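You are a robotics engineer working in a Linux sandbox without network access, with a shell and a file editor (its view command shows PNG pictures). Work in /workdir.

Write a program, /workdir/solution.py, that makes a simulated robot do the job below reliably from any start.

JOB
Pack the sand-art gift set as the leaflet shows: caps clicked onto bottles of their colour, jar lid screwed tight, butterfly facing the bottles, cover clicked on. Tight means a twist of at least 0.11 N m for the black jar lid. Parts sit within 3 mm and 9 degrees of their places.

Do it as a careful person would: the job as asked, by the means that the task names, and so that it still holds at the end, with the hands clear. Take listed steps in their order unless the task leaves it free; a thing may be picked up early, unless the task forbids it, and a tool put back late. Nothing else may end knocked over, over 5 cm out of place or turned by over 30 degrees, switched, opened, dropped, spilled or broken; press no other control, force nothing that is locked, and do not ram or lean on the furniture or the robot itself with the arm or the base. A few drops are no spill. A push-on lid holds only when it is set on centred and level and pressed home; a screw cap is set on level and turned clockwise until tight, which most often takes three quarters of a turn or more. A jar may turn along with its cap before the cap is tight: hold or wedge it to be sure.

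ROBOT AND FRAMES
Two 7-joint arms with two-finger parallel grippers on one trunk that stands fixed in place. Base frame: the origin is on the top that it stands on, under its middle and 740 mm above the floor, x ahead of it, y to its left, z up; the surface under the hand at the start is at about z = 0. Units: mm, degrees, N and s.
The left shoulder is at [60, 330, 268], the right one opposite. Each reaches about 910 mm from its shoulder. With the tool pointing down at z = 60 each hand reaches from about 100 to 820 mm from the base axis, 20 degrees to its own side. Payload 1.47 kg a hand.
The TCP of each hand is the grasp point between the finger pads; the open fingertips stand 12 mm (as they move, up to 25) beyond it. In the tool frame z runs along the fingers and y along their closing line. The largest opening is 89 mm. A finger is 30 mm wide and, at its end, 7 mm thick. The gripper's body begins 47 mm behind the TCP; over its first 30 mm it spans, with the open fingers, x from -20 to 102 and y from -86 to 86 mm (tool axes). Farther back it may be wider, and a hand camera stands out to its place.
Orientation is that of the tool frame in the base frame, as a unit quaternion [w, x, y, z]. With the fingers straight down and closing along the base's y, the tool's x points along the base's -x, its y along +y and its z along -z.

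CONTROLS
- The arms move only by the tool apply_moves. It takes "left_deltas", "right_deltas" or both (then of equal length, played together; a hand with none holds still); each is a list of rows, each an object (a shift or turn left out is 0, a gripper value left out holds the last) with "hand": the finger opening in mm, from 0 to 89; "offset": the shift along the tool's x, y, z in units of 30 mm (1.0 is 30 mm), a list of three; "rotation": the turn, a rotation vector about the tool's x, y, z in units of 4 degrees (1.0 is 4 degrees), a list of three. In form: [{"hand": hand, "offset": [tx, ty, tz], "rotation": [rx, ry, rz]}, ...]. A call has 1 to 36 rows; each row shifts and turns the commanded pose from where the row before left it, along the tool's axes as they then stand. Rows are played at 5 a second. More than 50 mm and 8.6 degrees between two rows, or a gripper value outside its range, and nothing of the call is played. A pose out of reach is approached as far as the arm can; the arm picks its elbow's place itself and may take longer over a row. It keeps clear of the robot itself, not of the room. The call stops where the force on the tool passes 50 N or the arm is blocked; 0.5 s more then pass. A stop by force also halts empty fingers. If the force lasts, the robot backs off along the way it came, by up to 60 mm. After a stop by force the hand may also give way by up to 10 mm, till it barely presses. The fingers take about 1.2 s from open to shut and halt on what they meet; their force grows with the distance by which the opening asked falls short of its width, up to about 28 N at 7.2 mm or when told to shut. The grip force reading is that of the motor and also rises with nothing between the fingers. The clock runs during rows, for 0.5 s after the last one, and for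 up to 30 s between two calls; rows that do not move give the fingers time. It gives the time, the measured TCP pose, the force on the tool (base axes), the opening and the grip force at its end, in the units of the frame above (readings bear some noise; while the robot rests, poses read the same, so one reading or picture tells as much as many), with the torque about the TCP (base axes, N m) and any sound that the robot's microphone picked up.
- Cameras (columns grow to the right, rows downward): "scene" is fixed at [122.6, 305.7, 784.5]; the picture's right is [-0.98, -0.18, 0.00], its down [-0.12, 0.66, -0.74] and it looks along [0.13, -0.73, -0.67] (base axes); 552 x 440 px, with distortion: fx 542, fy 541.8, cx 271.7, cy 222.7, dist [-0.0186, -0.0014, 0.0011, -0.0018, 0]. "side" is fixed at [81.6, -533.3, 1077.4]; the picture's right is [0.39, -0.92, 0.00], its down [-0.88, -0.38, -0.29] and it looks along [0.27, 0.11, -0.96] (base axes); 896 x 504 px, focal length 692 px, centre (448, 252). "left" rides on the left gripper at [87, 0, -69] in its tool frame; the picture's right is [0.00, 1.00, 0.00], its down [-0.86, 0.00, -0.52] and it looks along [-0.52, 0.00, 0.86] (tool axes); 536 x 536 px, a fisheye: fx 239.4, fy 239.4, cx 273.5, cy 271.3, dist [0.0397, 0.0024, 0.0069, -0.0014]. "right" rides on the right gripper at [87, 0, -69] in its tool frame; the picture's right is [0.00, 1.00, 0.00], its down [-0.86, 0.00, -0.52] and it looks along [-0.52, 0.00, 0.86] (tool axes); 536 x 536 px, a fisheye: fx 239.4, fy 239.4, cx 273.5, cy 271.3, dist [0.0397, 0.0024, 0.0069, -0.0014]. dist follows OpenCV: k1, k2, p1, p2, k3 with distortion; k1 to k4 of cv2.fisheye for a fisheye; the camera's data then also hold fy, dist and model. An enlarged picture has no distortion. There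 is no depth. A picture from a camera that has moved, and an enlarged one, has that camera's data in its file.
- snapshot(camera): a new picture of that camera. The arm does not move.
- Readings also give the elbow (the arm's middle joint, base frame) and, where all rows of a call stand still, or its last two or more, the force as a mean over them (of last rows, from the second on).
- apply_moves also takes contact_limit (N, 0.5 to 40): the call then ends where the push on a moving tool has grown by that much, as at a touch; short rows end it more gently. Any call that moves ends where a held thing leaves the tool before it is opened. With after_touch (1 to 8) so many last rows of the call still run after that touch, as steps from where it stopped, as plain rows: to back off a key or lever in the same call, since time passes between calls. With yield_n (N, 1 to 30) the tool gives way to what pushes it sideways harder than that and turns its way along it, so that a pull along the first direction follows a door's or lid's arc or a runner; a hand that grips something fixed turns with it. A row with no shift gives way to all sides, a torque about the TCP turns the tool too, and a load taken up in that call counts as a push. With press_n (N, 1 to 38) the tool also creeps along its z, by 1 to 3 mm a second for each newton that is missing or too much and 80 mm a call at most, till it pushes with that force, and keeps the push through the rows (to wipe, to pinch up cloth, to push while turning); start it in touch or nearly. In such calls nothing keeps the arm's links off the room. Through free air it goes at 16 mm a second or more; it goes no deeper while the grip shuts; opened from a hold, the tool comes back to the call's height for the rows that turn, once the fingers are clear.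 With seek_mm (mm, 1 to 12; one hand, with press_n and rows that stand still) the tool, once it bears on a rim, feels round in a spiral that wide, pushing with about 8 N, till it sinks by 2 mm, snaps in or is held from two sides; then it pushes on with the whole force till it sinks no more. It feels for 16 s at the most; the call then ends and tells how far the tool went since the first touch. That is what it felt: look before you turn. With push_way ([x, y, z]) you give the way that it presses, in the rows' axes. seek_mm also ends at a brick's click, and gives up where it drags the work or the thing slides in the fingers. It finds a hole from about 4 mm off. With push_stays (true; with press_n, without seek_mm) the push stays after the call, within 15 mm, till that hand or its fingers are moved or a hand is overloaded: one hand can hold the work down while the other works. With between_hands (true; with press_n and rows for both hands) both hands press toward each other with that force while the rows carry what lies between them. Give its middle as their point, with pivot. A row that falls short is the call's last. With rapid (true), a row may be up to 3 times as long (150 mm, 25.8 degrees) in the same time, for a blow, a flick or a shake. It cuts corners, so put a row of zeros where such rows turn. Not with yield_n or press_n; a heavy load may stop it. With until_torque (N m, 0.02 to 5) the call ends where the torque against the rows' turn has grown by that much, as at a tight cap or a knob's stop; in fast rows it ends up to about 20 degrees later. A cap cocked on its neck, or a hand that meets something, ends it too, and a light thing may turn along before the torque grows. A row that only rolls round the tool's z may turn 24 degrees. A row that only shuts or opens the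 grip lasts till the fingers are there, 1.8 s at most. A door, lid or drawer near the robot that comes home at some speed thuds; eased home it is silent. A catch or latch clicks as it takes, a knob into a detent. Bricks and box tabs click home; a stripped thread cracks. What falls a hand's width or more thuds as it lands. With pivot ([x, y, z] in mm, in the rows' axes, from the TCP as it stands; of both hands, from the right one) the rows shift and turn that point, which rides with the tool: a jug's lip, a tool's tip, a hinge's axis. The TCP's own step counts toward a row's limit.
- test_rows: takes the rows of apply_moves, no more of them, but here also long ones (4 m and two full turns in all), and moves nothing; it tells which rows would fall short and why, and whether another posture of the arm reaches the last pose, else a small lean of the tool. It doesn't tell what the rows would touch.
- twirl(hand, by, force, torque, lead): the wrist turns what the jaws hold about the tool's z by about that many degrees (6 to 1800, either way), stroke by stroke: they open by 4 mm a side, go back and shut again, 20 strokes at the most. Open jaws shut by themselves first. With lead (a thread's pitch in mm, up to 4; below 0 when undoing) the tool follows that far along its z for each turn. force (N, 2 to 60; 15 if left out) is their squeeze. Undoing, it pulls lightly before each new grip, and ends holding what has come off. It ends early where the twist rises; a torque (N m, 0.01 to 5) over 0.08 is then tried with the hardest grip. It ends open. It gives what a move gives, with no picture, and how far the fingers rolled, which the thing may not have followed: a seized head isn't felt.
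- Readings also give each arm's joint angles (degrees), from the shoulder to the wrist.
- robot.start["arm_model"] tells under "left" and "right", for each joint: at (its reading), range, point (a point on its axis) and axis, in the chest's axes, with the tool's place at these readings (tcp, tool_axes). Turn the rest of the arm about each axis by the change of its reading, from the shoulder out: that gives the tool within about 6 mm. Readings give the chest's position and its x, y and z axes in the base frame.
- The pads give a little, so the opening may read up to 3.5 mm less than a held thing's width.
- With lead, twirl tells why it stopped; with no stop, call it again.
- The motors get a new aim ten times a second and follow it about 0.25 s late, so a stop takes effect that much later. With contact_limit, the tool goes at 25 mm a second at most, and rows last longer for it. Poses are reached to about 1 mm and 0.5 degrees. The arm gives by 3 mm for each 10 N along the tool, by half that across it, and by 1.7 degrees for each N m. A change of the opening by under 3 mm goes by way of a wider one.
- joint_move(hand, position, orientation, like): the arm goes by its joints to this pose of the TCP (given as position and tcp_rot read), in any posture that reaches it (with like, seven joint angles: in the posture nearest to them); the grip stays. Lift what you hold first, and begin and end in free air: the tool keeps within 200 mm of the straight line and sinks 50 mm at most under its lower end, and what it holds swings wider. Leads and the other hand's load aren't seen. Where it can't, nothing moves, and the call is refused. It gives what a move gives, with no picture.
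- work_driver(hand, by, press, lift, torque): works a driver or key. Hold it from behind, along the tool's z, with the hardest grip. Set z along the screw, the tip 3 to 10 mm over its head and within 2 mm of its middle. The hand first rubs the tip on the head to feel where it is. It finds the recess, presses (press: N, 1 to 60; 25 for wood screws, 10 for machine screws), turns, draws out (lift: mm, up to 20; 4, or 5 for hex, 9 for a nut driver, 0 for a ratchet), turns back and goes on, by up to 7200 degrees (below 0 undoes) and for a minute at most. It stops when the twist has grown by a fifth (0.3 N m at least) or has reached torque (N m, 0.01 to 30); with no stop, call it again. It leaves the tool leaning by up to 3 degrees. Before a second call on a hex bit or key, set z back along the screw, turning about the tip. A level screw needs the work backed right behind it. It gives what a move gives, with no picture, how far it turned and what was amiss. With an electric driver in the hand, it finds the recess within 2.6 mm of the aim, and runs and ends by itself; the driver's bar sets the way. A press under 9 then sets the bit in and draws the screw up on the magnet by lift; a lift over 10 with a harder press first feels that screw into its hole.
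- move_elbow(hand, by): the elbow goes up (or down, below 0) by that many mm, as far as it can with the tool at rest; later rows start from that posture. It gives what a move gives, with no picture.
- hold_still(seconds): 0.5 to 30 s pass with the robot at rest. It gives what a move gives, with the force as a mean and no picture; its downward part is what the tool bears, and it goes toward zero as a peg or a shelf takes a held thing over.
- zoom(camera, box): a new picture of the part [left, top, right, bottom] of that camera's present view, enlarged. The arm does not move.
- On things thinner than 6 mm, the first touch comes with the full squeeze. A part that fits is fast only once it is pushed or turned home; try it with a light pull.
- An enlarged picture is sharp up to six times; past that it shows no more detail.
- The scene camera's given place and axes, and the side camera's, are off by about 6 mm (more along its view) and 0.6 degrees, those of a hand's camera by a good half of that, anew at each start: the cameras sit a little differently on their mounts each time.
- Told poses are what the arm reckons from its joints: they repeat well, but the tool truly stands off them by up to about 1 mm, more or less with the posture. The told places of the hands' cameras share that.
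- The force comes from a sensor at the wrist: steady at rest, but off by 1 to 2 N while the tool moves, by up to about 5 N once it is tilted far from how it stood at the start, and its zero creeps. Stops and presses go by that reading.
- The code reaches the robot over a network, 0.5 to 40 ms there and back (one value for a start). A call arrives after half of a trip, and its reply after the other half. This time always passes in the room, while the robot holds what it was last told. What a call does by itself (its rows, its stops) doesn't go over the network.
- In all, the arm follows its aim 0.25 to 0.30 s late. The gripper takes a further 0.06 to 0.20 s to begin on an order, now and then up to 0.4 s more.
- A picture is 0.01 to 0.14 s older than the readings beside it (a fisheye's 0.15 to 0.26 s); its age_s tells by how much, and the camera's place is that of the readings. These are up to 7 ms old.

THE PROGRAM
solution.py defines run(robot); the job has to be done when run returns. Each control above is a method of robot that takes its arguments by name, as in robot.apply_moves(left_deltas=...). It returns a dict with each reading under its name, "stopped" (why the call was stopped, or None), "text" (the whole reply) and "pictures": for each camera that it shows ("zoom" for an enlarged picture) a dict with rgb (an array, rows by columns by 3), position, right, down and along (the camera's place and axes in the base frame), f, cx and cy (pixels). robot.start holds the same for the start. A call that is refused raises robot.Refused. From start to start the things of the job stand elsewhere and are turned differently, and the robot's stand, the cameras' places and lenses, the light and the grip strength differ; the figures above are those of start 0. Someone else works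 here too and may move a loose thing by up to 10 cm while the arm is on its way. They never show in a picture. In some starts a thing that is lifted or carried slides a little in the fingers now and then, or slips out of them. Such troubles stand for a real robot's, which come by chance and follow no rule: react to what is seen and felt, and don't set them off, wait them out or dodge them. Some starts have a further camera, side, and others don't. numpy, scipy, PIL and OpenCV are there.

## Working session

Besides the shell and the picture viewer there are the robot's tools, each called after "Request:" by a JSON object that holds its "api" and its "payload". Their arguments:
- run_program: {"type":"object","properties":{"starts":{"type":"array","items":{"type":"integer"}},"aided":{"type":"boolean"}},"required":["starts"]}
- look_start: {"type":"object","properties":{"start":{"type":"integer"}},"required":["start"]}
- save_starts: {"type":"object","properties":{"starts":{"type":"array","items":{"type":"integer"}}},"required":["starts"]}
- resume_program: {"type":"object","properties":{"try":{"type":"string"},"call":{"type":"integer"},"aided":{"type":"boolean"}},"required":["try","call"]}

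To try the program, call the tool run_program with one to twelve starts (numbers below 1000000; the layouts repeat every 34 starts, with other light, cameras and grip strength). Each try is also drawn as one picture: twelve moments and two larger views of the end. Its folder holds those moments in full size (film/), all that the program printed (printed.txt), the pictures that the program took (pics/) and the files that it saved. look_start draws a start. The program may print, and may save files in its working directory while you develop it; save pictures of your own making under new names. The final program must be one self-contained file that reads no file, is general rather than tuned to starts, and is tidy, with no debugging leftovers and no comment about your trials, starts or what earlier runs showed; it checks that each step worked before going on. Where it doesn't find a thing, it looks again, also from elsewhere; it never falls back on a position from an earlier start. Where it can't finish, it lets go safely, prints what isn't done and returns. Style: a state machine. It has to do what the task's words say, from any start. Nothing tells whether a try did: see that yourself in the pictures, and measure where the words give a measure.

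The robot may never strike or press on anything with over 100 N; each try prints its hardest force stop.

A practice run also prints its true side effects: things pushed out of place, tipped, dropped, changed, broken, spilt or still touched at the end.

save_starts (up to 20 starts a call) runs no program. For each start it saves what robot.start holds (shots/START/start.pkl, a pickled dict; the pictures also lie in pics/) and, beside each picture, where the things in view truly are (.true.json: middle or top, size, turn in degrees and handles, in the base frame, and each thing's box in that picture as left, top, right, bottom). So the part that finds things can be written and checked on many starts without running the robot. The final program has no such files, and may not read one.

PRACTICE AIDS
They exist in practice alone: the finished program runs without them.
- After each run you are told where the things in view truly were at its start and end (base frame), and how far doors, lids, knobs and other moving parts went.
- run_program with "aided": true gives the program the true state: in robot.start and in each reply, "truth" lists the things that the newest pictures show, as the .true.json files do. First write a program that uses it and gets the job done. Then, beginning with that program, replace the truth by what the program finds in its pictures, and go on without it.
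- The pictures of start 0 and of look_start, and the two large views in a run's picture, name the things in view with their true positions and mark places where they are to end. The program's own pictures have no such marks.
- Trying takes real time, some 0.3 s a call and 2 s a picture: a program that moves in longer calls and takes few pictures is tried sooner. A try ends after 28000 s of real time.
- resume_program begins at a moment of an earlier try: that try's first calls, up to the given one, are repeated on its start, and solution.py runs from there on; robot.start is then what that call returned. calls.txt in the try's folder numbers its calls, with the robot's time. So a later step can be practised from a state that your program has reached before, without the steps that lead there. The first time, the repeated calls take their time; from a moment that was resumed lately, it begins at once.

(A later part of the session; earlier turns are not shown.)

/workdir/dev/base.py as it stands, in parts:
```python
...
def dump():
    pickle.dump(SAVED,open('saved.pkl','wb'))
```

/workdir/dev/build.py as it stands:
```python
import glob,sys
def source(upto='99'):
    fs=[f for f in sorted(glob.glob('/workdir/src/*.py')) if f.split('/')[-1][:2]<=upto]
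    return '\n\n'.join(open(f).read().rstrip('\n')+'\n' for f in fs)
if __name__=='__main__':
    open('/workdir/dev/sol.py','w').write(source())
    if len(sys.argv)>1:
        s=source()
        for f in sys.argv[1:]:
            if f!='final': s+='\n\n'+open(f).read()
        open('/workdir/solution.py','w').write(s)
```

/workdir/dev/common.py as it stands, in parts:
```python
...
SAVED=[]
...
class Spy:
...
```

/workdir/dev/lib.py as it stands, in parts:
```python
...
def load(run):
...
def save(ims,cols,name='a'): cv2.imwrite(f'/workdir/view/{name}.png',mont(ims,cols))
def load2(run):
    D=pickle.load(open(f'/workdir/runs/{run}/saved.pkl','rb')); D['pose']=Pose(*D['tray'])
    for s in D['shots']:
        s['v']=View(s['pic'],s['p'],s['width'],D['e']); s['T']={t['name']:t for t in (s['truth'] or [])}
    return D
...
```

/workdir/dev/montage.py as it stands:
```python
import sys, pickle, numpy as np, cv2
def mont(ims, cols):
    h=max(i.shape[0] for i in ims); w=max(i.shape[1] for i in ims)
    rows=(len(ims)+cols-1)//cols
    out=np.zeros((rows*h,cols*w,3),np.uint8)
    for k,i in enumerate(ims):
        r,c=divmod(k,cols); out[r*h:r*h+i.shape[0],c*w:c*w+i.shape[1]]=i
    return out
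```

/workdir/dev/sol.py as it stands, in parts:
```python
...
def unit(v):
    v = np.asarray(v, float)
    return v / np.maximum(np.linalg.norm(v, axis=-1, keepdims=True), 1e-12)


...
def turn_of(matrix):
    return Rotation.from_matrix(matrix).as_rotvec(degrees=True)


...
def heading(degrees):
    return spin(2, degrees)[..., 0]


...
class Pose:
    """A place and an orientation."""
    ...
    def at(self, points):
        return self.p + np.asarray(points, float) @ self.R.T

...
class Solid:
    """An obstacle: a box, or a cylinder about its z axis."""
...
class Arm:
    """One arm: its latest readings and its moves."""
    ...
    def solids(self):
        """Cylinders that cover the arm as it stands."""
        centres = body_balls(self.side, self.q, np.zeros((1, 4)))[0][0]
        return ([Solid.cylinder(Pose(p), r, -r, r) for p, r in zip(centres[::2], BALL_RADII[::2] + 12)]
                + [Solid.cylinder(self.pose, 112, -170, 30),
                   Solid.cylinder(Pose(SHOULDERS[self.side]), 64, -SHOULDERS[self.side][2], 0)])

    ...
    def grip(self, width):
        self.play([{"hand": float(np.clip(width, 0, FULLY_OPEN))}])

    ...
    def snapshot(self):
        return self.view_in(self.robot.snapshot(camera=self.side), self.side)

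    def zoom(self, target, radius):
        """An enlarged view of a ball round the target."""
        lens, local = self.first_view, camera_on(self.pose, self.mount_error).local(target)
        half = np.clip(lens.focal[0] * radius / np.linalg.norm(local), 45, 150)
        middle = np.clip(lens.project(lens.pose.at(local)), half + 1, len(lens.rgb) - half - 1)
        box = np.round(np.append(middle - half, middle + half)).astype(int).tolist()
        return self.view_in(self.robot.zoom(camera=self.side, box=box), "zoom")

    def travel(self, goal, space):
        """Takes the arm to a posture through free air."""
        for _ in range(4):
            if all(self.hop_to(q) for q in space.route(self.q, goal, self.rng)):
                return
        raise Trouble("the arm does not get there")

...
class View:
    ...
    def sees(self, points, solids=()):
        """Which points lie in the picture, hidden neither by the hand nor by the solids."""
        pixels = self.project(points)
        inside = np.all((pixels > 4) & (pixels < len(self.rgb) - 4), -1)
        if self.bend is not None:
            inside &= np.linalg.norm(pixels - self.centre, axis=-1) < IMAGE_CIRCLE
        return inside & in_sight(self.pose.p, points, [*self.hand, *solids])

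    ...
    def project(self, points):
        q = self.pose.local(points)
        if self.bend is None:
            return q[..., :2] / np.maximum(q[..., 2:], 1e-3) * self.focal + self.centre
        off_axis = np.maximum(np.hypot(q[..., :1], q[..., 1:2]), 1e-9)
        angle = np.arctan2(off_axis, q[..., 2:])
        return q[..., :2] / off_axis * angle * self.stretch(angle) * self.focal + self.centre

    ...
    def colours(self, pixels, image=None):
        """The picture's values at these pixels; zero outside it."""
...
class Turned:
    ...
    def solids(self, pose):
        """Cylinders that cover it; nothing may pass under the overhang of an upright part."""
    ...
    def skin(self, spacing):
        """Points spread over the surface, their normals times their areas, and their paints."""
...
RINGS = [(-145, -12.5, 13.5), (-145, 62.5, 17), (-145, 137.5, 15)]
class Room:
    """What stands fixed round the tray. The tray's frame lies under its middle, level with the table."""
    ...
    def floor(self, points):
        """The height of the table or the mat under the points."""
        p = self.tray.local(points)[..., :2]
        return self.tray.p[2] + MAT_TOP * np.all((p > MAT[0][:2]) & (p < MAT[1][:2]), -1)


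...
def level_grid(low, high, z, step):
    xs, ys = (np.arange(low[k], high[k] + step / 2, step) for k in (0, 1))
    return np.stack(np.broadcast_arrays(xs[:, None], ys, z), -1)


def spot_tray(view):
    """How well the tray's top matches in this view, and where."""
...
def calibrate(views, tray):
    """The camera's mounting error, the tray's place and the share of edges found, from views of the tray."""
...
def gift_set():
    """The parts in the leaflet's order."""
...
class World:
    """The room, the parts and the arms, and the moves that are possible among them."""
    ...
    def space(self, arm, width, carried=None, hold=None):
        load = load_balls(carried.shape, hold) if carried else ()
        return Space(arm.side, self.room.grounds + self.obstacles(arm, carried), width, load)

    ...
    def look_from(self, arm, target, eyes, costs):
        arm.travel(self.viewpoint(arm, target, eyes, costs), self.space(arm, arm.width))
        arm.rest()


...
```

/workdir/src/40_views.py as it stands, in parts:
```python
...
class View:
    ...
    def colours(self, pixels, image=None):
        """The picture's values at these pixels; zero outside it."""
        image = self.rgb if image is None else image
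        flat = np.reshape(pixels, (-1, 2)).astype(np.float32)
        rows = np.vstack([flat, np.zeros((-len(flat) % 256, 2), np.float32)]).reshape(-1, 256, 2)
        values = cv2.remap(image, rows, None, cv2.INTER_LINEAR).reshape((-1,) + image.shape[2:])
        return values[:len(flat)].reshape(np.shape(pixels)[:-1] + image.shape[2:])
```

View /workdir/view/a.png

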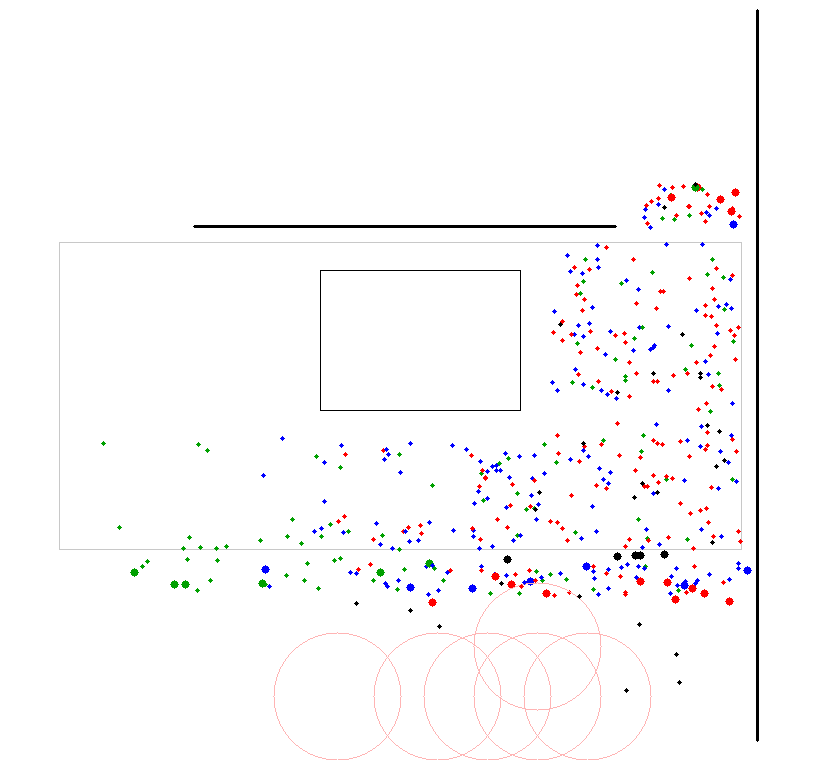

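```bash
cd /workdir && cat > dev/e10.py <<'E'
import time
LOOKOUTS=[((-40,0,330),(0,0,0)),((-60,210,330),(-20,240,0)),((-190,280,310),(-240,290,0)),((-170,50,310),(-230,40,0)),((-200,-200,310),(-290,-220,0)),((-40,-210,310),(-30,-220,0)),((110,-255,300),(170,-270,0))]
def run(robot):
    robot=Spy(robot); t0=time.process_time()
    L,R=Arm(robot,'left'),Arm(robot,'right')
    m,tray=max((spot_tray(a.first_view) for a in(L,R)),key=lambda x:x[0])
    W=World(Room(tray),gift_set(),[L,R]); W.room.furniture.append(Solid(tray,(-330,-340,0),(200,400,120)))
    L.travel(np.array([-45,-10,0,110,0,80,-135.]),W.space(L,89)); R.grip(0)
    tv=[]; robot.tag='tray'
    for az in(250,180,110):
        W.look_from(R,tray.at((0,0,34)),[tray.at([0,0,z]+heading(az)*80) for z in(230,250,270)],[0,10,20]); tv.append(R.zoom(tray.at((0,0,34)),115))
    for k,(eye,tg) in enumerate(LOOKOUTS):
        sh=np.array([(dx,dy,0) for dx in(0,40) for dy in(0,40)])
        W.look_from(R,tray.at(tg),tray.at(eye+sh),np.linalg.norm(sh,axis=1)); robot.tag='survey'; R.snapshot()
        if k in(0,1,3,5): robot.tag='tray'; tv.append(R.zoom(tray.at((0,0,34)),110))
    t1=time.process_time()
    e,tray,share=calibrate(tv,spot_tray(tv[1])[1])
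    print('cal',e,tray.p,turn_of(tray.R)[2].round(2),round(share,2),'cpu',round(t1-t0),round(time.process_time()-t1))
    pickle.dump(dict(shots=SAVED,e=e,tray=(tray.p,tray.R),truth=robot.truth),open('saved.pkl','wb'))
E
python3 dev/build.py dev/common.py dev/e10.py
```

```text
(no output)
```

Request:
{"api": "run_program", "payload": {"starts": [0,3,7,9,10,11,12,13,14,17,27,28], "aided": true}}

```text
start 0: the program ran to its end; ended at 37 s after 38 calls; force stops 0; side effects: none; picture: runs/018_start0/film.png
truly, at the start (base frame, mm): red sand bottle middle [307.0, -698.0, 39.0], turned -164.0 degrees; yellow sand bottle middle [569.0, -690.0, 14.0], turned -97.0 degrees; green sand bottle middle [306.0, -376.0, 39.0], turned -150.0 degrees; blue sand bottle middle [240.0, -337.0, 39.0], turned 35.0 degrees; pink sand bottle middle [208.0, -686.0, 39.0], turned -4.0 degrees; glitter jar middle [369.0, -585.0, 33.0], turned -105.0 degrees; orange funnel middle [176.0, -535.0, 22.0], turned -72.0 degrees; stick tube middle [229.0, -112.0, 46.0], turned 115.0 degrees; teal brush middle [271.0, -425.0, 47.0], turned -90.0 degrees; butterfly card pack middle [271.0, -155.0, 51.0], turned -90.0 degrees; red nozzle cap middle [300.0, -581.0, 25.0], turned -47.0 degrees; yellow nozzle cap middle [452.0, -719.0, 25.0], turned -41.0 degrees; green nozzle cap middle [445.0, -547.0, 25.0], turned -18.0 degrees; blue nozzle cap middle [162.0, -421.0, 13.0], turned 27.0 degrees; pink nozzle cap middle [286.0, -489.0, 25.0], turned -115.0 degrees; black jar lid middle [379.0, -693.0, 18.0], turned 24.0 degrees
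truly, at the end (base frame, mm): red sand bottle middle [307.0, -698.0, 39.0], turned -164.0 degrees; yellow sand bottle middle [569.0, -690.0, 14.0], turned -97.0 degrees; green sand bottle middle [306.0, -376.0, 39.0], turned -150.0 degrees; blue sand bottle middle [240.0, -337.0, 39.0], turned 35.0 degrees; pink sand bottle middle [208.0, -686.0, 39.0], turned -4.0 degrees; glitter jar middle [369.0, -585.0, 33.0], turned -105.0 degrees; orange funnel middle [176.0, -535.0, 22.0], turned -72.0 degrees; stick tube middle [229.0, -112.0, 46.0], turned 115.0 degrees; teal brush middle [271.0, -425.0, 47.0], turned -90.0 degrees; butterfly card pack middle [271.0, -155.0, 51.0], turned -90.0 degrees; red nozzle cap middle [300.0, -581.0, 25.0], turned -47.0 degrees; yellow nozzle cap middle [452.0, -719.0, 25.0], turned -41.0 degrees; green nozzle cap middle [445.0, -547.0, 25.0], turned -18.0 degrees; blue nozzle cap middle [162.0, -421.0, 13.0], turned 27.0 degrees; pink nozzle cap middle [286.0, -489.0, 25.0], turned -115.0 degrees; black jar lid middle [379.0, -693.0, 18.0], turned 24.0 degrees
cal [-0.1  -0.72 -1.53  0.57  0.08 -0.26] [ 416.39 -412.94   -0.  ] 0.01 0.95 cpu 1 0

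start 3: the program ran to its end; ended at 44 s after 40 calls; force stops 0; side effects: none; picture: runs/018_start3/film.png
truly, at the start (base frame, mm): red sand bottle middle [154.0, -175.0, 14.0], turned 89.0 degrees; yellow sand bottle middle [562.0, -450.0, 27.0], turned 51.0 degrees; green sand bottle middle [416.0, -305.0, 39.0], turned 73.0 degrees; blue sand bottle middle [270.0, -222.0, 39.0], turned 145.0 degrees; pink sand bottle middle [558.0, -401.0, 27.0], turned 91.0 degrees; glitter jar middle [345.0, -453.0, 33.0], turned 0.0 degrees; orange funnel middle [219.0, 68.0, 34.0], turned -103.0 degrees; stick tube middle [237.0, -381.0, 46.0], turned 66.0 degrees; teal brush middle [271.0, -175.0, 47.0], turned -90.0 degrees; butterfly card pack middle [271.0, 95.0, 51.0], turned -90.0 degrees; red nozzle cap middle [301.0, -277.0, 25.0], turned 30.0 degrees; yellow nozzle cap middle [276.0, -427.0, 25.0], turned 141.0 degrees; green nozzle cap middle [228.0, -64.0, 25.0], turned 151.0 degrees; blue nozzle cap middle [429.0, -382.0, 25.0], turned 173.0 degrees; pink nozzle cap middle [511.0, -340.0, 25.0], turned 90.0 degrees; black jar lid middle [197.0, -250.0, 14.0], turned 52.0 degrees
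truly, at the end (base frame, mm): red sand bottle middle [154.0, -175.0, 14.0], turned 89.0 degrees; yellow sand bottle middle [562.0, -450.0, 27.0], turned 51.0 degrees; green sand bottle middle [416.0, -305.0, 39.0], turned 73.0 degrees; blue sand bottle middle [270.0, -222.0, 39.0], turned 145.0 degrees; pink sand bottle middle [558.0, -401.0, 27.0], turned 91.0 degrees; glitter jar middle [345.0, -453.0, 33.0], turned 0.0 degrees; orange funnel middle [219.0, 68.0, 34.0], turned -103.0 degrees; stick tube middle [237.0, -381.0, 46.0], turned 66.0 degrees; teal brush middle [271.0, -175.0, 47.0], turned -90.0 degrees; butterfly card pack middle [271.0, 95.0, 51.0], turned -90.0 degrees; red nozzle cap middle [301.0, -277.0, 25.0], turned 30.0 degrees; yellow nozzle cap middle [276.0, -427.0, 25.0], turned 141.0 degrees; green nozzle cap middle [228.0, -64.0, 25.0], turned 151.0 degrees; blue nozzle cap middle [429.0, -382.0, 25.0], turned 173.0 degrees; pink nozzle cap middle [511.0, -340.0, 25.0], turned 90.0 degrees; black jar lid middle [197.0, -250.0, 14.0], turned 52.0 degrees
cal [-0.83  2.24  4.52  0.07 -0.16  0.19] [ 416.17 -162.32   -0.07] 0.0 1.0 cpu 1 0

start 7: the program ran to its end; ended at 40 s after 38 calls; force stops 0; side effects: none; picture: runs/018_start7/film.png
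truly, at the start (base frame, mm): red sand bottle middle [164.0, -562.0, 27.0], turned 57.0 degrees; yellow sand bottle middle [246.0, -693.0, 39.0], turned 104.0 degrees; green sand bottle middle [187.0, -351.0, 27.0], turned 83.0 degrees; blue sand bottle middle [286.0, -628.0, 39.0], turned -142.0 degrees; pink sand bottle middle [414.0, -618.0, 39.0], turned -107.0 degrees; glitter jar middle [248.0, -527.0, 33.0], turned 1.0 degrees; orange funnel middle [237.0, -285.0, 34.0], turned 57.0 degrees; stick tube middle [172.0, -258.0, 34.0], turned -22.0 degrees; teal brush middle [271.0, -425.0, 47.0], turned -90.0 degrees; butterfly card pack middle [271.0, -155.0, 51.0], turned -90.0 degrees; red nozzle cap middle [552.0, -651.0, 13.0], turned -127.0 degrees; yellow nozzle cap middle [226.0, -466.0, 25.0], turned -109.0 degrees; green nozzle cap middle [313.0, -403.0, 25.0], turned -111.0 degrees; blue nozzle cap middle [420.0, -576.0, 25.0], turned -174.0 degrees; pink nozzle cap middle [544.0, -699.0, 13.0], turned 87.0 degrees; black jar lid middle [201.0, -633.0, 16.0], turned 87.0 degrees
truly, at the end (base frame, mm): red sand bottle middle [164.0, -562.0, 27.0], turned 57.0 degrees; yellow sand bottle middle [246.0, -693.0, 39.0], turned 104.0 degrees; green sand bottle middle [187.0, -351.0, 27.0], turned 83.0 degrees; blue sand bottle middle [286.0, -628.0, 39.0], turned -142.0 degrees; pink sand bottle middle [414.0, -618.0, 39.0], turned -107.0 degrees; glitter jar middle [248.0, -527.0, 33.0], turned 1.0 degrees; orange funnel middle [237.0, -285.0, 34.0], turned 57.0 degrees; stick tube middle [172.0, -258.0, 34.0], turned -22.0 degrees; teal brush middle [271.0, -425.0, 47.0], turned -90.0 degrees; butterfly card pack middle [271.0, -155.0, 51.0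], turned -90.0 degrees; red nozzle cap middle [552.0, -651.0, 13.0], turned -127.0 degrees; yellow nozzle cap middle [226.0, -466.0, 25.0], turned -109.0 degrees; green nozzle cap middle [313.0, -403.0, 25.0], turned -111.0 degrees; blue nozzle cap middle [420.0, -576.0, 25.0], turned -174.0 degrees; pink nozzle cap middle [544.0, -699.0, 13.0], turned 87.0 degrees; black jar lid middle [201.0, -633.0, 16.0], turned 87.0 degrees
cal [-1.84 -1.93  3.58  0.19 -0.23  0.42] [ 415.87 -412.65    0.1 ] 0.02 0.99 cpu 1 0

start 9: the program ran to its end; ended at 44 s after 40 calls; force stops 0; side effects: none; picture: runs/018_start9/film.png
truly, at the start (base frame, mm): red sand bottle middle [302.0, -88.0, 39.0], turned 170.0 degrees; yellow sand bottle middle [550.0, -452.0, 27.0], turned -28.0 degrees; green sand bottle middle [261.0, -314.0, 39.0], turned -166.0 degrees; blue sand bottle middle [487.0, -332.0, 39.0], turned 16.0 degrees; pink sand bottle middle [312.0, -344.0, 39.0], turned -107.0 degrees; glitter jar middle [167.0, -336.0, 21.0], turned -60.0 degrees; orange funnel middle [397.0, -358.0, 34.0], turned 39.0 degrees; stick tube middle [172.0, 72.0, 9.0], turned 89.0 degrees; teal brush middle [271.0, -175.0, 47.0], turned -90.0 degrees; butterfly card pack middle [271.0, 95.0, 51.0], turned -90.0 degrees; red nozzle cap middle [176.0, -440.0, 13.0], turned -2.0 degrees; yellow nozzle cap middle [212.0, -402.0, 25.0], turned 9.0 degrees; green nozzle cap middle [166.0, -181.0, 13.0], turned 179.0 degrees; blue nozzle cap middle [176.0, -141.0, 13.0], turned -56.0 degrees; pink nozzle cap middle [188.0, -481.0, 13.0], turned 107.0 degrees; black jar lid middle [296.0, -467.0, 18.0], turned -57.0 degrees
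truly, at the end (base frame, mm): red sand bottle middle [302.0, -88.0, 39.0], turned 170.0 degrees; yellow sand bottle middle [550.0, -452.0, 27.0], turned -28.0 degrees; green sand bottle middle [261.0, -314.0, 39.0], turned -166.0 degrees; blue sand bottle middle [487.0, -332.0, 39.0], turned 16.0 degrees; pink sand bottle middle [312.0, -344.0, 39.0], turned -107.0 degrees; glitter jar middle [167.0, -336.0, 21.0], turned -60.0 degrees; orange funnel middle [397.0, -358.0, 34.0], turned 39.0 degrees; stick tube middle [172.0, 72.0, 9.0], turned 89.0 degrees; teal brush middle [271.0, -175.0, 47.0], turned -90.0 degrees; butterfly card pack middle [271.0, 95.0, 51.0], turned -90.0 degrees; red nozzle cap middle [176.0, -440.0, 13.0], turned -2.0 degrees; yellow nozzle cap middle [212.0, -402.0, 25.0], turned 9.0 degrees; green nozzle cap middle [166.0, -181.0, 13.0], turned 179.0 degrees; blue nozzle cap middle [176.0, -141.0, 13.0], turned -56.0 degrees; pink nozzle cap middle [188.0, -481.0, 13.0], turned 107.0 degrees; black jar lid middle [296.0, -467.0, 18.0], turned -57.0 degrees
cal [-2.09  1.12  1.1   0.17  0.45  0.21] [ 415.5  -162.12    0.13] 0.27 1.0 cpu 1 0

start 10: the program ran to its end; ended at 46 s after 39 calls; force stops 0; side effects: none; picture: runs/018_start10/film.png
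truly, at the start (base frame, mm): red sand bottle middle [557.0, -513.0, 14.0], turned 91.0 degrees; yellow sand bottle middle [555.0, -444.0, 27.0], turned 70.0 degrees; green sand bottle middle [421.0, -408.0, 39.0], turned -95.0 degrees; blue sand bottle middle [360.0, -422.0, 39.0], turned 142.0 degrees; pink sand bottle middle [270.0, -440.0, 39.0], turned -63.0 degrees; glitter jar middle [447.0, -517.0, 33.0], turned 25.0 degrees; orange funnel middle [184.0, -173.0, 14.0], turned 55.0 degrees; stick tube middle [176.0, -3.0, 34.0], turned -60.0 degrees; teal brush middle [271.0, -225.0, 47.0], turned -90.0 degrees; butterfly card pack middle [271.0, 45.0, 51.0], turned -90.0 degrees; red nozzle cap middle [227.0, -494.0, 25.0], turned -177.0 degrees; yellow nozzle cap middle [279.0, -302.0, 25.0], turned 140.0 degrees; green nozzle cap middle [190.0, -431.0, 13.0], turned 24.0 degrees; blue nozzle cap middle [184.0, -240.0, 13.0], turned 166.0 degrees; pink nozzle cap middle [182.0, -287.0, 13.0], turned 48.0 degrees; black jar lid middle [432.0, -353.0, 18.0], turned -87.0 degrees
truly, at the end (base frame, mm): red sand bottle middle [557.0, -513.0, 14.0], turned 91.0 degrees; yellow sand bottle middle [555.0, -444.0, 27.0], turned 70.0 degrees; green sand bottle middle [421.0, -408.0, 39.0], turned -95.0 degrees; blue sand bottle middle [360.0, -422.0, 39.0], turned 142.0 degrees; pink sand bottle middle [270.0, -440.0, 39.0], turned -63.0 degrees; glitter jar middle [447.0, -517.0, 33.0], turned 25.0 degrees; orange funnel middle [184.0, -173.0, 14.0], turned 55.0 degrees; stick tube middle [176.0, -3.0, 34.0], turned -60.0 degrees; teal brush middle [271.0, -225.0, 47.0], turned -90.0 degrees; butterfly card pack middle [271.0, 45.0, 51.0], turned -90.0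 degrees; red nozzle cap middle [227.0, -494.0, 25.0], turned -177.0 degrees; yellow nozzle cap middle [279.0, -302.0, 25.0], turned 140.0 degrees; green nozzle cap middle [190.0, -431.0, 13.0], turned 24.0 degrees; blue nozzle cap middle [184.0, -240.0, 13.0], turned 166.0 degrees; pink nozzle cap middle [182.0, -287.0, 13.0], turned 48.0 degrees; black jar lid middle [432.0, -353.0, 18.0], turned -87.0 degrees
cal [-0.46 -1.49 -3.64  0.17 -0.02 -0.12] [ 415.62 -212.93    0.07] 0.03 1.0 cpu 1 0

start 11: the program ran to its end; ended at 45 s after 40 calls; force stops 0; side effects: none; picture: runs/018_start11/film.png
truly, at the start (base frame, mm): red sand bottle middle [381.0, -466.0, 39.0], turned -142.0 degrees; yellow sand bottle middle [397.0, -528.0, 39.0], turned 110.0 degrees; green sand bottle middle [235.0, -131.0, 39.0], turned -50.0 degrees; blue sand bottle middle [251.0, -303.0, 39.0], turned 73.0 degrees; pink sand bottle middle [564.0, -528.0, 14.0], turned 91.0 degrees; glitter jar middle [182.0, -343.0, 21.0], turned 53.0 degrees; orange funnel middle [176.0, -166.0, 22.0], turned 84.0 degrees; stick tube middle [380.0, -418.0, 46.0], turned -85.0 degrees; teal brush middle [271.0, -225.0, 47.0], turned -90.0 degrees; butterfly card pack middle [271.0, 45.0, 51.0], turned -90.0 degrees; red nozzle cap middle [485.0, -363.0, 25.0], turned 90.0 degrees; yellow nozzle cap middle [190.0, -219.0, 13.0], turned 91.0 degrees; green nozzle cap middle [284.0, -193.0, 25.0], turned -176.0 degrees; blue nozzle cap middle [186.0, -540.0, 11.0], turned 115.0 degrees; pink nozzle cap middle [306.0, -376.0, 25.0], turned 48.0 degrees; black jar lid middle [200.0, -410.0, 16.0], turned 147.0 degrees
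truly, at the end (base frame, mm): red sand bottle middle [381.0, -466.0, 39.0], turned -142.0 degrees; yellow sand bottle middle [397.0, -528.0, 39.0], turned 110.0 degrees; green sand bottle middle [235.0, -131.0, 39.0], turned -50.0 degrees; blue sand bottle middle [251.0, -303.0, 39.0], turned 73.0 degrees; pink sand bottle middle [564.0, -528.0, 14.0], turned 91.0 degrees; glitter jar middle [182.0, -343.0, 21.0], turned 53.0 degrees; orange funnel middle [176.0, -166.0, 22.0], turned 84.0 degrees; stick tube middle [380.0, -418.0, 46.0], turned -85.0 degrees; teal brush middle [271.0, -225.0, 47.0], turned -90.0 degrees; butterfly card pack middle [271.0, 45.0, 51.0], turned -90.0 degrees; red nozzle cap middle [485.0, -363.0, 25.0], turned 90.0 degrees; yellow nozzle cap middle [190.0, -219.0, 13.0], turned 91.0 degrees; green nozzle cap middle [284.0, -193.0, 25.0], turned -176.0 degrees; blue nozzle cap middle [186.0, -540.0, 11.0], turned 115.0 degrees; pink nozzle cap middle [306.0, -376.0, 25.0], turned 48.0 degrees; black jar lid middle [200.0, -410.0, 16.0], turned 147.0 degrees
cal [-2.25  2.95 -0.83  0.01  0.37  0.14] [ 415.15 -213.69   -0.14] -0.01 1.0 cpu 1 0

start 12: the program ran to its end; ended at 38 s after 38 calls; force stops 0; side effects: none; picture: runs/018_start12/film.png
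truly, at the start (base frame, mm): red sand bottle middle [217.0, -266.0, 39.0], turned -125.0 degrees; yellow sand bottle middle [570.0, -576.0, 27.0], turned -36.0 degrees; green sand bottle middle [210.0, -518.0, 39.0], turned -105.0 degrees; blue sand bottle middle [316.0, -546.0, 39.0], turned 173.0 degrees; pink sand bottle middle [155.0, -622.0, 14.0], turned 94.0 degrees; glitter jar middle [463.0, -473.0, 33.0], turned 101.0 degrees; orange funnel middle [166.0, -90.0, 22.0], turned -64.0 degrees; stick tube middle [312.0, -437.0, 46.0], turned 5.0 degrees; teal brush middle [271.0, -325.0, 47.0], turned -90.0 degrees; butterfly card pack middle [271.0, -55.0, 51.0], turned -90.0 degrees; red nozzle cap middle [252.0, -431.0, 25.0], turned 147.0 degrees; yellow nozzle cap middle [311.0, -234.0, 25.0], turned 174.0 degrees; green nozzle cap middle [175.0, -423.0, 11.0], turned 95.0 degrees; blue nozzle cap middle [180.0, -564.0, 13.0], turned 176.0 degrees; pink nozzle cap middle [423.0, -610.0, 25.0], turned 80.0 degrees; black jar lid middle [331.0, -600.0, 18.0], turned -90.0 degrees
truly, at the end (base frame, mm): red sand bottle middle [217.0, -266.0, 39.0], turned -125.0 degrees; yellow sand bottle middle [570.0, -576.0, 27.0], turned -36.0 degrees; green sand bottle middle [210.0, -518.0, 39.0], turned -105.0 degrees; blue sand bottle middle [316.0, -546.0, 39.0], turned 173.0 degrees; pink sand bottle middle [155.0, -622.0, 14.0], turned 94.0 degrees; glitter jar middle [463.0, -473.0, 33.0], turned 101.0 degrees; orange funnel middle [166.0, -90.0, 22.0], turned -64.0 degrees; stick tube middle [312.0, -437.0, 46.0], turned 5.0 degrees; teal brush middle [271.0, -325.0, 47.0], turned -90.0 degrees; butterfly card pack middle [271.0, -55.0, 51.0],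 turned -90.0 degrees; red nozzle cap middle [252.0, -431.0, 25.0], turned 147.0 degrees; yellow nozzle cap middle [311.0, -234.0, 25.0], turned 174.0 degrees; green nozzle cap middle [175.0, -423.0, 11.0], turned 95.0 degrees; blue nozzle cap middle [180.0, -564.0, 13.0], turned 176.0 degrees; pink nozzle cap middle [423.0, -610.0, 25.0], turned 80.0 degrees; black jar lid middle [331.0, -600.0, 18.0], turned -90.0 degrees
cal [ 1.93  2.94 -4.34 -0.22  0.19  0.23] [ 416.22 -313.21    0.1 ] -0.04 0.99 cpu 1 0

start 13: the program ran to its end; ended at 41 s after 39 calls; force stops 0; side effects: none; picture: runs/018_start13/film.png
truly, at the start (base frame, mm): red sand bottle middle [223.0, -314.0, 39.0], turned -26.0 degrees; yellow sand bottle middle [234.0, -450.0, 39.0], turned -131.0 degrees; green sand bottle middle [365.0, -504.0, 39.0], turned 167.0 degrees; blue sand bottle middle [446.0, -475.0, 39.0], turned -5.0 degrees; pink sand bottle middle [315.0, -573.0, 39.0], turned 85.0 degrees; glitter jar middle [569.0, -588.0, 19.0], turned -89.0 degrees; orange funnel middle [298.0, -401.0, 34.0], turned 139.0 degrees; stick tube middle [210.0, -119.0, 46.0], turned -116.0 degrees; teal brush middle [271.0, -325.0, 47.0], turned -90.0 degrees; butterfly card pack middle [271.0, -55.0, 51.0], turned -90.0 degrees; red nozzle cap middle [489.0, -491.0, 25.0], turned 179.0 degrees; yellow nozzle cap middle [294.0, -217.0, 25.0], turned -101.0 degrees; green nozzle cap middle [209.0, -535.0, 25.0], turned 135.0 degrees; blue nozzle cap middle [181.0, -399.0, 13.0], turned -148.0 degrees; pink nozzle cap middle [175.0, -578.0, 13.0], turned 92.0 degrees; black jar lid middle [264.0, -550.0, 18.0], turned 82.0 degrees
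truly, at the end (base frame, mm): red sand bottle middle [223.0, -314.0, 39.0], turned -26.0 degrees; yellow sand bottle middle [234.0, -450.0, 39.0], turned -131.0 degrees; green sand bottle middle [365.0, -504.0, 39.0], turned 167.0 degrees; blue sand bottle middle [446.0, -475.0, 39.0], turned -5.0 degrees; pink sand bottle middle [315.0, -573.0, 39.0], turned 85.0 degrees; glitter jar middle [569.0, -588.0, 19.0], turned -89.0 degrees; orange funnel middle [298.0, -401.0, 34.0], turned 139.0 degrees; stick tube middle [210.0, -119.0, 46.0], turned -116.0 degrees; teal brush middle [271.0, -325.0, 47.0], turned -90.0 degrees; butterfly card pack middle [271.0, -55.0, 51.0], turned -90.0 degrees; red nozzle cap middle [489.0, -491.0, 25.0], turned 179.0 degrees; yellow nozzle cap middle [294.0, -217.0, 25.0], turned -101.0 degrees; green nozzle cap middle [209.0, -535.0, 25.0], turned 135.0 degrees; blue nozzle cap middle [181.0, -399.0, 13.0], turned -148.0 degrees; pink nozzle cap middle [175.0, -578.0, 13.0], turned 92.0 degrees; black jar lid middle [264.0, -550.0, 18.0], turned 82.0 degrees
cal [-1.53 -2.75  5.28 -0.41  0.26  0.02] [ 416.54 -312.32   -0.45] 0.01 1.0 cpu 1 0

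start 14: the program ran to its end; ended at 45 s after 40 calls; force stops 0; side effects: none; picture: runs/018_start14/film.png
truly, at the start (base frame, mm): red sand bottle middle [358.0, -390.0, 39.0], turned 83.0 degrees; yellow sand bottle middle [398.0, -449.0, 39.0], turned 12.0 degrees; green sand bottle middle [124.0, -516.0, 27.0], turned 108.0 degrees; blue sand bottle middle [124.0, -460.0, 14.0], turned -93.0 degrees; pink sand bottle middle [263.0, -376.0, 39.0], turned 175.0 degrees; glitter jar middle [213.0, -310.0, 33.0], turned 136.0 degrees; orange funnel middle [148.0, -133.0, 22.0], turned -137.0 degrees; stick tube middle [263.0, 104.0, 46.0], turned -9.0 degrees; teal brush middle [221.0, -225.0, 47.0], turned -90.0 degrees; butterfly card pack middle [221.0, 45.0, 51.0], turned -90.0 degrees; red nozzle cap middle [399.0, -385.0, 25.0], turned 7.0 degrees; yellow nozzle cap middle [205.0, -117.0, 25.0], turned 96.0 degrees; green nozzle cap middle [247.0, -177.0, 25.0], turned 38.0 degrees; blue nozzle cap middle [140.0, -274.0, 13.0], turned -70.0 degrees; pink nozzle cap middle [398.0, -524.0, 25.0], turned 8.0 degrees; black jar lid middle [281.0, -500.0, 18.0], turned -90.0 degrees
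truly, at the end (base frame, mm): red sand bottle middle [358.0, -390.0, 39.0], turned 83.0 degrees; yellow sand bottle middle [398.0, -449.0, 39.0], turned 12.0 degrees; green sand bottle middle [124.0, -516.0, 27.0], turned 108.0 degrees; blue sand bottle middle [124.0, -460.0, 14.0], turned -93.0 degrees; pink sand bottle middle [263.0, -376.0, 39.0], turned 175.0 degrees; glitter jar middle [213.0, -310.0, 33.0], turned 136.0 degrees; orange funnel middle [148.0, -133.0, 22.0], turned -137.0 degrees; stick tube middle [263.0, 104.0, 46.0], turned -9.0 degrees; teal brush middle [221.0, -225.0, 47.0], turned -90.0 degrees; butterfly card pack middle [221.0, 45.0, 51.0], turned -90.0 degrees; red nozzle cap middle [399.0, -385.0, 25.0], turned 7.0 degrees; yellow nozzle cap middle [205.0, -117.0, 25.0], turned 96.0 degrees; green nozzle cap middle [247.0, -177.0, 25.0], turned 38.0 degrees; blue nozzle cap middle [140.0, -274.0, 13.0], turned -70.0 degrees; pink nozzle cap middle [398.0, -524.0, 25.0], turned 8.0 degrees; black jar lid middle [281.0, -500.0, 18.0], turned -90.0 degrees
cal [ 0.42  3.77 -1.31 -0.06  0.38 -0.12] [ 365.63 -212.77   -0.12] -0.0 1.0 cpu 1 0

start 17: the program ran to its end; ended at 45 s after 39 calls; force stops 0; side effects: none; picture: runs/018_start17/film.png
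truly, at the start (base frame, mm): red sand bottle middle [163.0, -497.0, 14.0], turned -97.0 degrees; yellow sand bottle middle [281.0, -446.0, 39.0], turned -113.0 degrees; green sand bottle middle [321.0, -350.0, 39.0], turned -117.0 degrees; blue sand bottle middle [410.0, -507.0, 39.0], turned 95.0 degrees; pink sand bottle middle [311.0, -500.0, 39.0], turned 88.0 degrees; glitter jar middle [497.0, -378.0, 33.0], turned 54.0 degrees; orange funnel middle [184.0, 73.0, 14.0], turned 84.0 degrees; stick tube middle [167.0, -190.0, 34.0], turned 151.0 degrees; teal brush middle [271.0, -225.0, 47.0], turned -90.0 degrees; butterfly card pack middle [271.0, 45.0, 51.0], turned -90.0 degrees; red nozzle cap middle [332.0, -449.0, 25.0], turned -55.0 degrees; yellow nozzle cap middle [189.0, -414.0, 13.0], turned 146.0 degrees; green nozzle cap middle [303.0, -298.0, 25.0], turned -126.0 degrees; blue nozzle cap middle [353.0, -525.0, 25.0], turned -105.0 degrees; pink nozzle cap middle [430.0, -461.0, 25.0], turned 22.0 degrees; black jar lid middle [572.0, -488.0, 6.0], turned -1.0 degrees
truly, at the end (base frame, mm): red sand bottle middle [163.0, -497.0, 14.0], turned -97.0 degrees; yellow sand bottle middle [281.0, -446.0, 39.0], turned -113.0 degrees; green sand bottle middle [321.0, -350.0, 39.0], turned -117.0 degrees; blue sand bottle middle [410.0, -507.0, 39.0], turned 95.0 degrees; pink sand bottle middle [311.0, -500.0, 39.0], turned 88.0 degrees; glitter jar middle [497.0, -378.0, 33.0], turned 54.0 degrees; orange funnel middle [184.0, 73.0, 14.0], turned 84.0 degrees; stick tube middle [167.0, -190.0, 34.0], turned 151.0 degrees; teal brush middle [271.0, -225.0, 47.0], turned -90.0 degrees; butterfly card pack middle [271.0, 45.0, 51.0], turned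 -90.0 degrees; red nozzle cap middle [332.0, -449.0, 25.0], turned -55.0 degrees; yellow nozzle cap middle [189.0, -414.0, 13.0], turned 146.0 degrees; green nozzle cap middle [303.0, -298.0, 25.0], turned -126.0 degrees; blue nozzle cap middle [353.0, -525.0, 25.0], turned -105.0 degrees; pink nozzle cap middle [430.0, -461.0, 25.0], turned 22.0 degrees; black jar lid middle [572.0, -488.0, 6.0], turned -1.0 degrees
cal [-0.01  0.58 -2.06  0.41  0.09  0.09] [ 415.78 -213.48   -0.01] -0.03 1.0 cpu 1 0

start 27: the program ran to its end; ended at 44 s after 39 calls; force stops 0; side effects: none; picture: runs/018_start27/film.png
truly, at the start (base frame, mm): red sand bottle middle [383.0, -480.0, 39.0], turned -48.0 degrees; yellow sand bottle middle [382.0, -371.0, 39.0], turned -82.0 degrees; green sand bottle middle [186.0, -274.0, 27.0], turned 149.0 degrees; blue sand bottle middle [441.0, -498.0, 39.0], turned -65.0 degrees; pink sand bottle middle [276.0, -327.0, 39.0], turned 150.0 degrees; glitter jar middle [305.0, -434.0, 33.0], turned -91.0 degrees; orange funnel middle [221.0, -175.0, 34.0], turned 75.0 degrees; stick tube middle [196.0, -10.0, 34.0], turned 106.0 degrees; teal brush middle [271.0, -225.0, 47.0], turned -90.0 degrees; butterfly card pack middle [271.0, 45.0, 51.0], turned -90.0 degrees; red nozzle cap middle [501.0, -360.0, 25.0], turned -35.0 degrees; yellow nozzle cap middle [285.0, -280.0, 25.0], turned -5.0 degrees; green nozzle cap middle [171.0, -477.0, 9.0], turned -57.0 degrees; blue nozzle cap middle [275.0, -529.0, 25.0], turned 119.0 degrees; pink nozzle cap middle [547.0, -438.0, 13.0], turned 81.0 degrees; black jar lid middle [325.0, -512.0, 18.0], turned -173.0 degrees
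truly, at the end (base frame, mm): red sand bottle middle [383.0, -480.0, 39.0], turned -48.0 degrees; yellow sand bottle middle [382.0, -371.0, 39.0], turned -82.0 degrees; green sand bottle middle [186.0, -274.0, 27.0], turned 149.0 degrees; blue sand bottle middle [441.0, -498.0, 39.0], turned -65.0 degrees; pink sand bottle middle [276.0, -327.0, 39.0], turned 150.0 degrees; glitter jar middle [305.0, -434.0, 33.0], turned -91.0 degrees; orange funnel middle [221.0, -175.0, 34.0], turned 75.0 degrees; stick tube middle [196.0, -10.0, 34.0], turned 106.0 degrees; teal brush middle [271.0, -225.0, 47.0], turned -90.0 degrees; butterfly card pack middle [271.0, 45.0, 51.0], turned -90.0 degrees; red nozzle cap middle [501.0, -360.0, 25.0], turned -35.0 degrees; yellow nozzle cap middle [285.0, -280.0, 25.0], turned -5.0 degrees; green nozzle cap middle [171.0, -477.0, 9.0], turned -57.0 degrees; blue nozzle cap middle [275.0, -529.0, 25.0], turned 119.0 degrees; pink nozzle cap middle [547.0, -438.0, 13.0], turned 81.0 degrees; black jar lid middle [325.0, -512.0, 18.0], turned -173.0 degrees
cal [-2.04  0.94  1.39  0.11  0.2  -0.12] [ 415.58 -213.17   -0.07] 0.03 1.0 cpu 1 0

start 28: the program ran to its end; ended at 45 s after 39 calls; force stops 0; side effects: none; picture: runs/018_start28/film.png
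truly, at the start (base frame, mm): red sand bottle middle [313.0, -450.0, 39.0], turned -85.0 degrees; yellow sand bottle middle [163.0, -339.0, 14.0], turned 90.0 degrees; green sand bottle middle [426.0, -523.0, 39.0], turned 105.0 degrees; blue sand bottle middle [488.0, -509.0, 39.0], turned 132.0 degrees; pink sand bottle middle [541.0, -469.0, 27.0], turned 132.0 degrees; glitter jar middle [316.0, -396.0, 33.0], turned 77.0 degrees; orange funnel middle [293.0, -292.0, 34.0], turned -3.0 degrees; stick tube middle [306.0, 0.0, 46.0], turned 163.0 degrees; teal brush middle [271.0, -225.0, 47.0], turned -90.0 degrees; butterfly card pack middle [271.0, 45.0, 51.0], turned -90.0 degrees; red nozzle cap middle [467.0, -431.0, 25.0], turned -130.0 degrees; yellow nozzle cap middle [187.0, -58.0, 11.0], turned -92.0 degrees; green nozzle cap middle [387.0, -368.0, 25.0], turned -64.0 degrees; blue nozzle cap middle [168.0, -265.0, 9.0], turned 103.0 degrees; pink nozzle cap middle [162.0, -391.0, 13.0], turned -98.0 degrees; black jar lid middle [383.0, -446.0, 18.0], turned 64.0 degrees
truly, at the end (base frame, mm): red sand bottle middle [313.0, -450.0, 39.0], turned -85.0 degrees; yellow sand bottle middle [163.0, -339.0, 14.0], turned 90.0 degrees; green sand bottle middle [426.0, -523.0, 39.0], turned 105.0 degrees; blue sand bottle middle [488.0, -509.0, 39.0], turned 132.0 degrees; pink sand bottle middle [541.0, -469.0, 27.0], turned 132.0 degrees; glitter jar middle [316.0, -396.0, 33.0], turned 77.0 degrees; orange funnel middle [293.0, -292.0, 34.0], turned -3.0 degrees; stick tube middle [306.0, 0.0, 46.0], turned 163.0 degrees; teal brush middle [271.0, -225.0, 47.0], turned -90.0 degrees; butterfly card pack middle [271.0, 45.0, 51.0], turned -90.0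 degrees; red nozzle cap middle [467.0, -431.0, 25.0], turned -130.0 degrees; yellow nozzle cap middle [187.0, -58.0, 11.0], turned -92.0 degrees; green nozzle cap middle [387.0, -368.0, 25.0], turned -64.0 degrees; blue nozzle cap middle [168.0, -265.0, 9.0], turned 103.0 degrees; pink nozzle cap middle [162.0, -391.0, 13.0], turned -98.0 degrees; black jar lid middle [383.0, -446.0, 18.0], turned 64.0 degrees
cal [-0.49  1.92  3.12  0.37  0.12 -0.12] [ 415.71 -212.91    0.07] -0.03 1.0 cpu 1 0
```

```bash
cd /workdir; du -sh runs; df -h . | tail -1
```

```text
634M	runs
/dev/vda        252G  2.3G   79G   3% /
```

```bash
cd /workdir/dev && cat > c1.py <<'E'
from lib import *
import glob,collections
def key(n):
    w=n.split(); return w[0]+' '+w[-1] if w[-1] in('bottle','cap') else 'card' if 'card' in n else w[-1]
data=collections.defaultdict(list); rows=[]
for run in sorted(glob.glob('/workdir/runs/018_*')):
    D=load2(run.split('/')[-1]); tray=D['pose']; room=Room(tray); parts=gift_set()
    for p in parts:
        t=D['truth'].get(p.name)
        if t and t['tilt']<3: c=np.array(t['centre'],float); p.pose=Pose([*c[:2],room.floor(c)])
    g=tray.at(level_grid((-200,-310),(90,350),12.2,8)).reshape(-1,3); views=[s['v'] for s in D['shots'] if s['tag']=='survey']
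    mats=[np.median(v.colours(v.project(g[v.sees(g,[room.insert])])),0) for v in views]
    print(run[-8:],np.mean(mats,0).round(),np.array(mats)[:,1].round(),np.median(views[0].colours(views[0].project(tray.at([(x,y,34) for x in(-65,-15,40) for y in(-90,-20,40,95)]))),0).round())
    for v,m in zip(views,mats):
        for p in parts:
            if p.pose is None: continue
            P,N,paint=p.shape.skin(3); P=p.pose.at(P); f=np.sum(unit(N)*unit(v.pose.p-P),1)>.55
            ok=f&v.sees(P,[s for q in parts if q is not p for s in q.solids()]+room.furniture[:8])&(np.linalg.norm(P-v.pose.p,axis=1)<420)
            for k in set(paint):
                c=v.colours(v.project(P[ok&(paint==k)]))
                if len(c)>8: data[p.name.split()[-1]+' '+(p.paint if k=='own' else k)].append(np.median(c,0)/m)
        for name,pts in dict(table=level_grid((-300,-250),(-220,300),0,25),ring=np.array([(x+r-3,y,27) for x,y,r in RINGS]),card=np.array([(-145,y,89) for y in range(210,300,10)]),tray=np.array([(x,y,34) for x in(-65,-15,40) for y in(-90,-20,40,95)])).items():
            P=tray.at(pts.reshape(-1,3)); P=P[v.sees(P)]
            if len(P)>2: data[name].append(np.median(v.colours(v.project(P)),0)/m)
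for k in sorted(data):
    c=np.array(data[k],np.float32); h=cv2.cvtColor((c*[.94,1,.98]).astype(np.float32)[None],cv2.COLOR_RGB2HSV)[0]
    h[:,0]=np.where(h[:,0]>300,h[:,0]-360,h[:,0])
    print(f'{k:18}',len(c),'H',np.percentile(h[:,0],[2,50,98]).round(),'S',np.percentile(h[:,1],[2,50,98]),'V',np.percentile(h[:,2],[2,50,98]))
E
python3 c1.py
```

```text
8_start0 [112. 117. 107.] [125. 108. 138. 111. 118. 111. 110.] [212. 203. 177.]Traceback (most recent call last):
  File "/workdir/dev/c1.py", line 20, in <module>
    c=v.colours(v.project(P[ok&(paint==k)]))
  File "/workdir/dev/sol.py", line 568, in colours
    values = cv2.remap(image, rows, None, cv2.INTER_LINEAR).reshape((-1,) + image.shape[2:])
             ~~~~~~~~~^^^^^^^^^^^^^^^^^^^^^^^^^^^^^^^^^^^^^
cv2.error: OpenCV(4.12.0) /io/opencv/modules/imgproc/src/imgwarp.cpp:1703: error: (-215:Assertion failed) !_map1.empty() in function 'remap'
```

```bash
cd /workdir && sed -i 's/np.zeros((-len(flat) % 256, 2), np.float32)/np.zeros((256 - len(flat) % 256, 2), np.float32)/' src/40_views.py && cd dev && python3 build.py && python3 c1.py
```

```text
8_start0 [112. 117. 107.] [125. 108. 138. 111. 118. 111. 110.] [212. 203. 177.]
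_start10 [110. 120. 111.] [128. 119. 132. 115. 120. 125. 101.] [226. 224. 198.]
_start11 [111. 114. 102.] [122. 117. 109. 113. 121. 112. 101.] [220. 207. 181.]
_start12 [116. 114.  99.] [125. 113. 122. 117. 108. 110. 107.] [241. 217. 178.]
_start13 [ 95. 105. 102.] [110. 109. 108. 110.  99. 104.  97.] [198. 201. 185.]
_start14 [110. 122. 115.] [133. 126. 117. 121. 114. 113. 129.] [226. 229. 211.]
_start17 [111. 114. 103.] [132. 110. 107. 108. 112. 115. 113.] [243. 230. 198.]
_start27 [120. 126. 116.] [133. 128. 130. 130. 128. 121. 113.] [242. 234. 208.]
_start28 [111. 113. 101.] [120. 119. 111. 131. 103. 105. 103.] [227. 212. 182.]
8_start3 [114. 121. 112.] [127. 118. 116. 113. 125. 128. 119.] [234. 227. 200.]
8_start7 [129. 132. 117.] [151. 119. 132. 131. 131. 128. 130.] [254. 251. 213.]
8_start9 [109. 114. 101.] [124. 106. 115. 116. 114. 115. 109.] [234. 224. 189.]
bottle blue        14 H [218. 220. 221.] S [0.5  0.58 0.61] V [0.53 0.84 1.04]
bottle foil        182 H [ 13.  70. 277.] S [0.01 0.09 0.13] V [0.75 0.97 2.  ]
bottle green       17 H [116. 133. 141.] S [0.39 0.44 0.51] V [0.42 0.68 0.91]
bottle pink        13 H [-28. -25. -15.] S [0.36 0.45 0.48] V [0.68 0.97 1.28]
bottle red         15 H [1. 4. 7.] S [0.55 0.58 0.65] V [0.63 0.8  1.13]
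bottle white       193 H [-48.  37. 285.] S [0.01 0.02 0.08] V [0.97 1.16 1.39]
bottle yellow      9 H [42. 45. 47.] S [0.63 0.68 0.7 ] V [0.75 1.01 1.2 ]
brush bristles     51 H [15. 23. 30.] S [0.17 0.25 0.31] V [0.4  0.51 0.56]
brush foil         17 H [105. 161. 178.] S [0.04 0.12 0.16] V [0.84 0.89 0.96]
brush teal         31 H [166. 176. 181.] S [0.58 0.66 0.7 ] V [0.51 0.81 0.93]
cap blue           33 H [218. 220. 223.] S [0.56 0.65 0.69] V [0.7  1.04 1.34]
cap green          36 H [135. 139. 142.] S [0.41 0.54 0.6 ] V [0.68 0.95 1.09]
cap pink           34 H [-30. -25. -19.] S [0.4  0.48 0.52] V [0.95 1.3  1.47]
cap red            37 H [0. 3. 4.] S [0.54 0.67 0.7 ] V [0.98 1.19 1.33]
cap yellow         48 H [44. 46. 49.] S [0.57 0.74 0.81] V [1.01 1.38 1.68]
card               37 H [56. 58. 60.] S [0.45 0.46 0.49] V [1.38 1.54 1.73]
funnel orange      41 H [18. 24. 26.] S [0.88 0.94 0.97] V [0.59 0.83 0.94]
jar foil           45 H [-47.  70. 256.] S [0.01 0.09 0.13] V [0.82 1.01 2.  ]
jar gold           45 H [34. 42. 57.] S [0.15 0.33 0.58] V [0.73 0.94 1.08]
jar white          18 H [22. 34. 54.] S [0.03 0.08 0.19] V [0.86 1.13 1.43]
lid black          31 H [ 48. 145. 254.] S [0.01 0.03 0.06] V [0.25 0.31 0.67]
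ring               47 H [30. 34. 41.] S [0.23 0.37 0.44] V [0.96 1.15 1.3 ]
table              80 H [23. 42. 56.] S [0.07 0.13 0.17] V [0.99 1.26 1.46]
tray               64 H [34. 42. 53.] S [0.07 0.09 0.11] V [1.63 1.77 1.9 ]
tube sticks        12 H [32. 35. 38.] S [0.27 0.3  0.35] V [0.55 0.67 0.92]
tube white         36 H [-15.  52. 257.] S [0.   0.02 0.07] V [1.32 1.65 2.01]
```

```bash
cd /workdir/dev && cat > m18.py <<'E'
from lib import *
ims=[]
for r in('012_start4','012_start10','012_start13','012_start28'):
    D=pickle.load(open(f'/workdir/runs/{r}/saved.pkl','rb'))
    for s in D['shots']:
        if s['tag'] not in('survey','tray'): ims.append((s['tag'].split()[-1],cv2.resize(s['pic']['rgb'][:,:,::-1],(200,200),interpolation=cv2.INTER_AREA)))
ims.sort(key=lambda a:a[0]); save([a[1] for a in ims],10)
E
python3 m18.py
```

```text
(no output)
```

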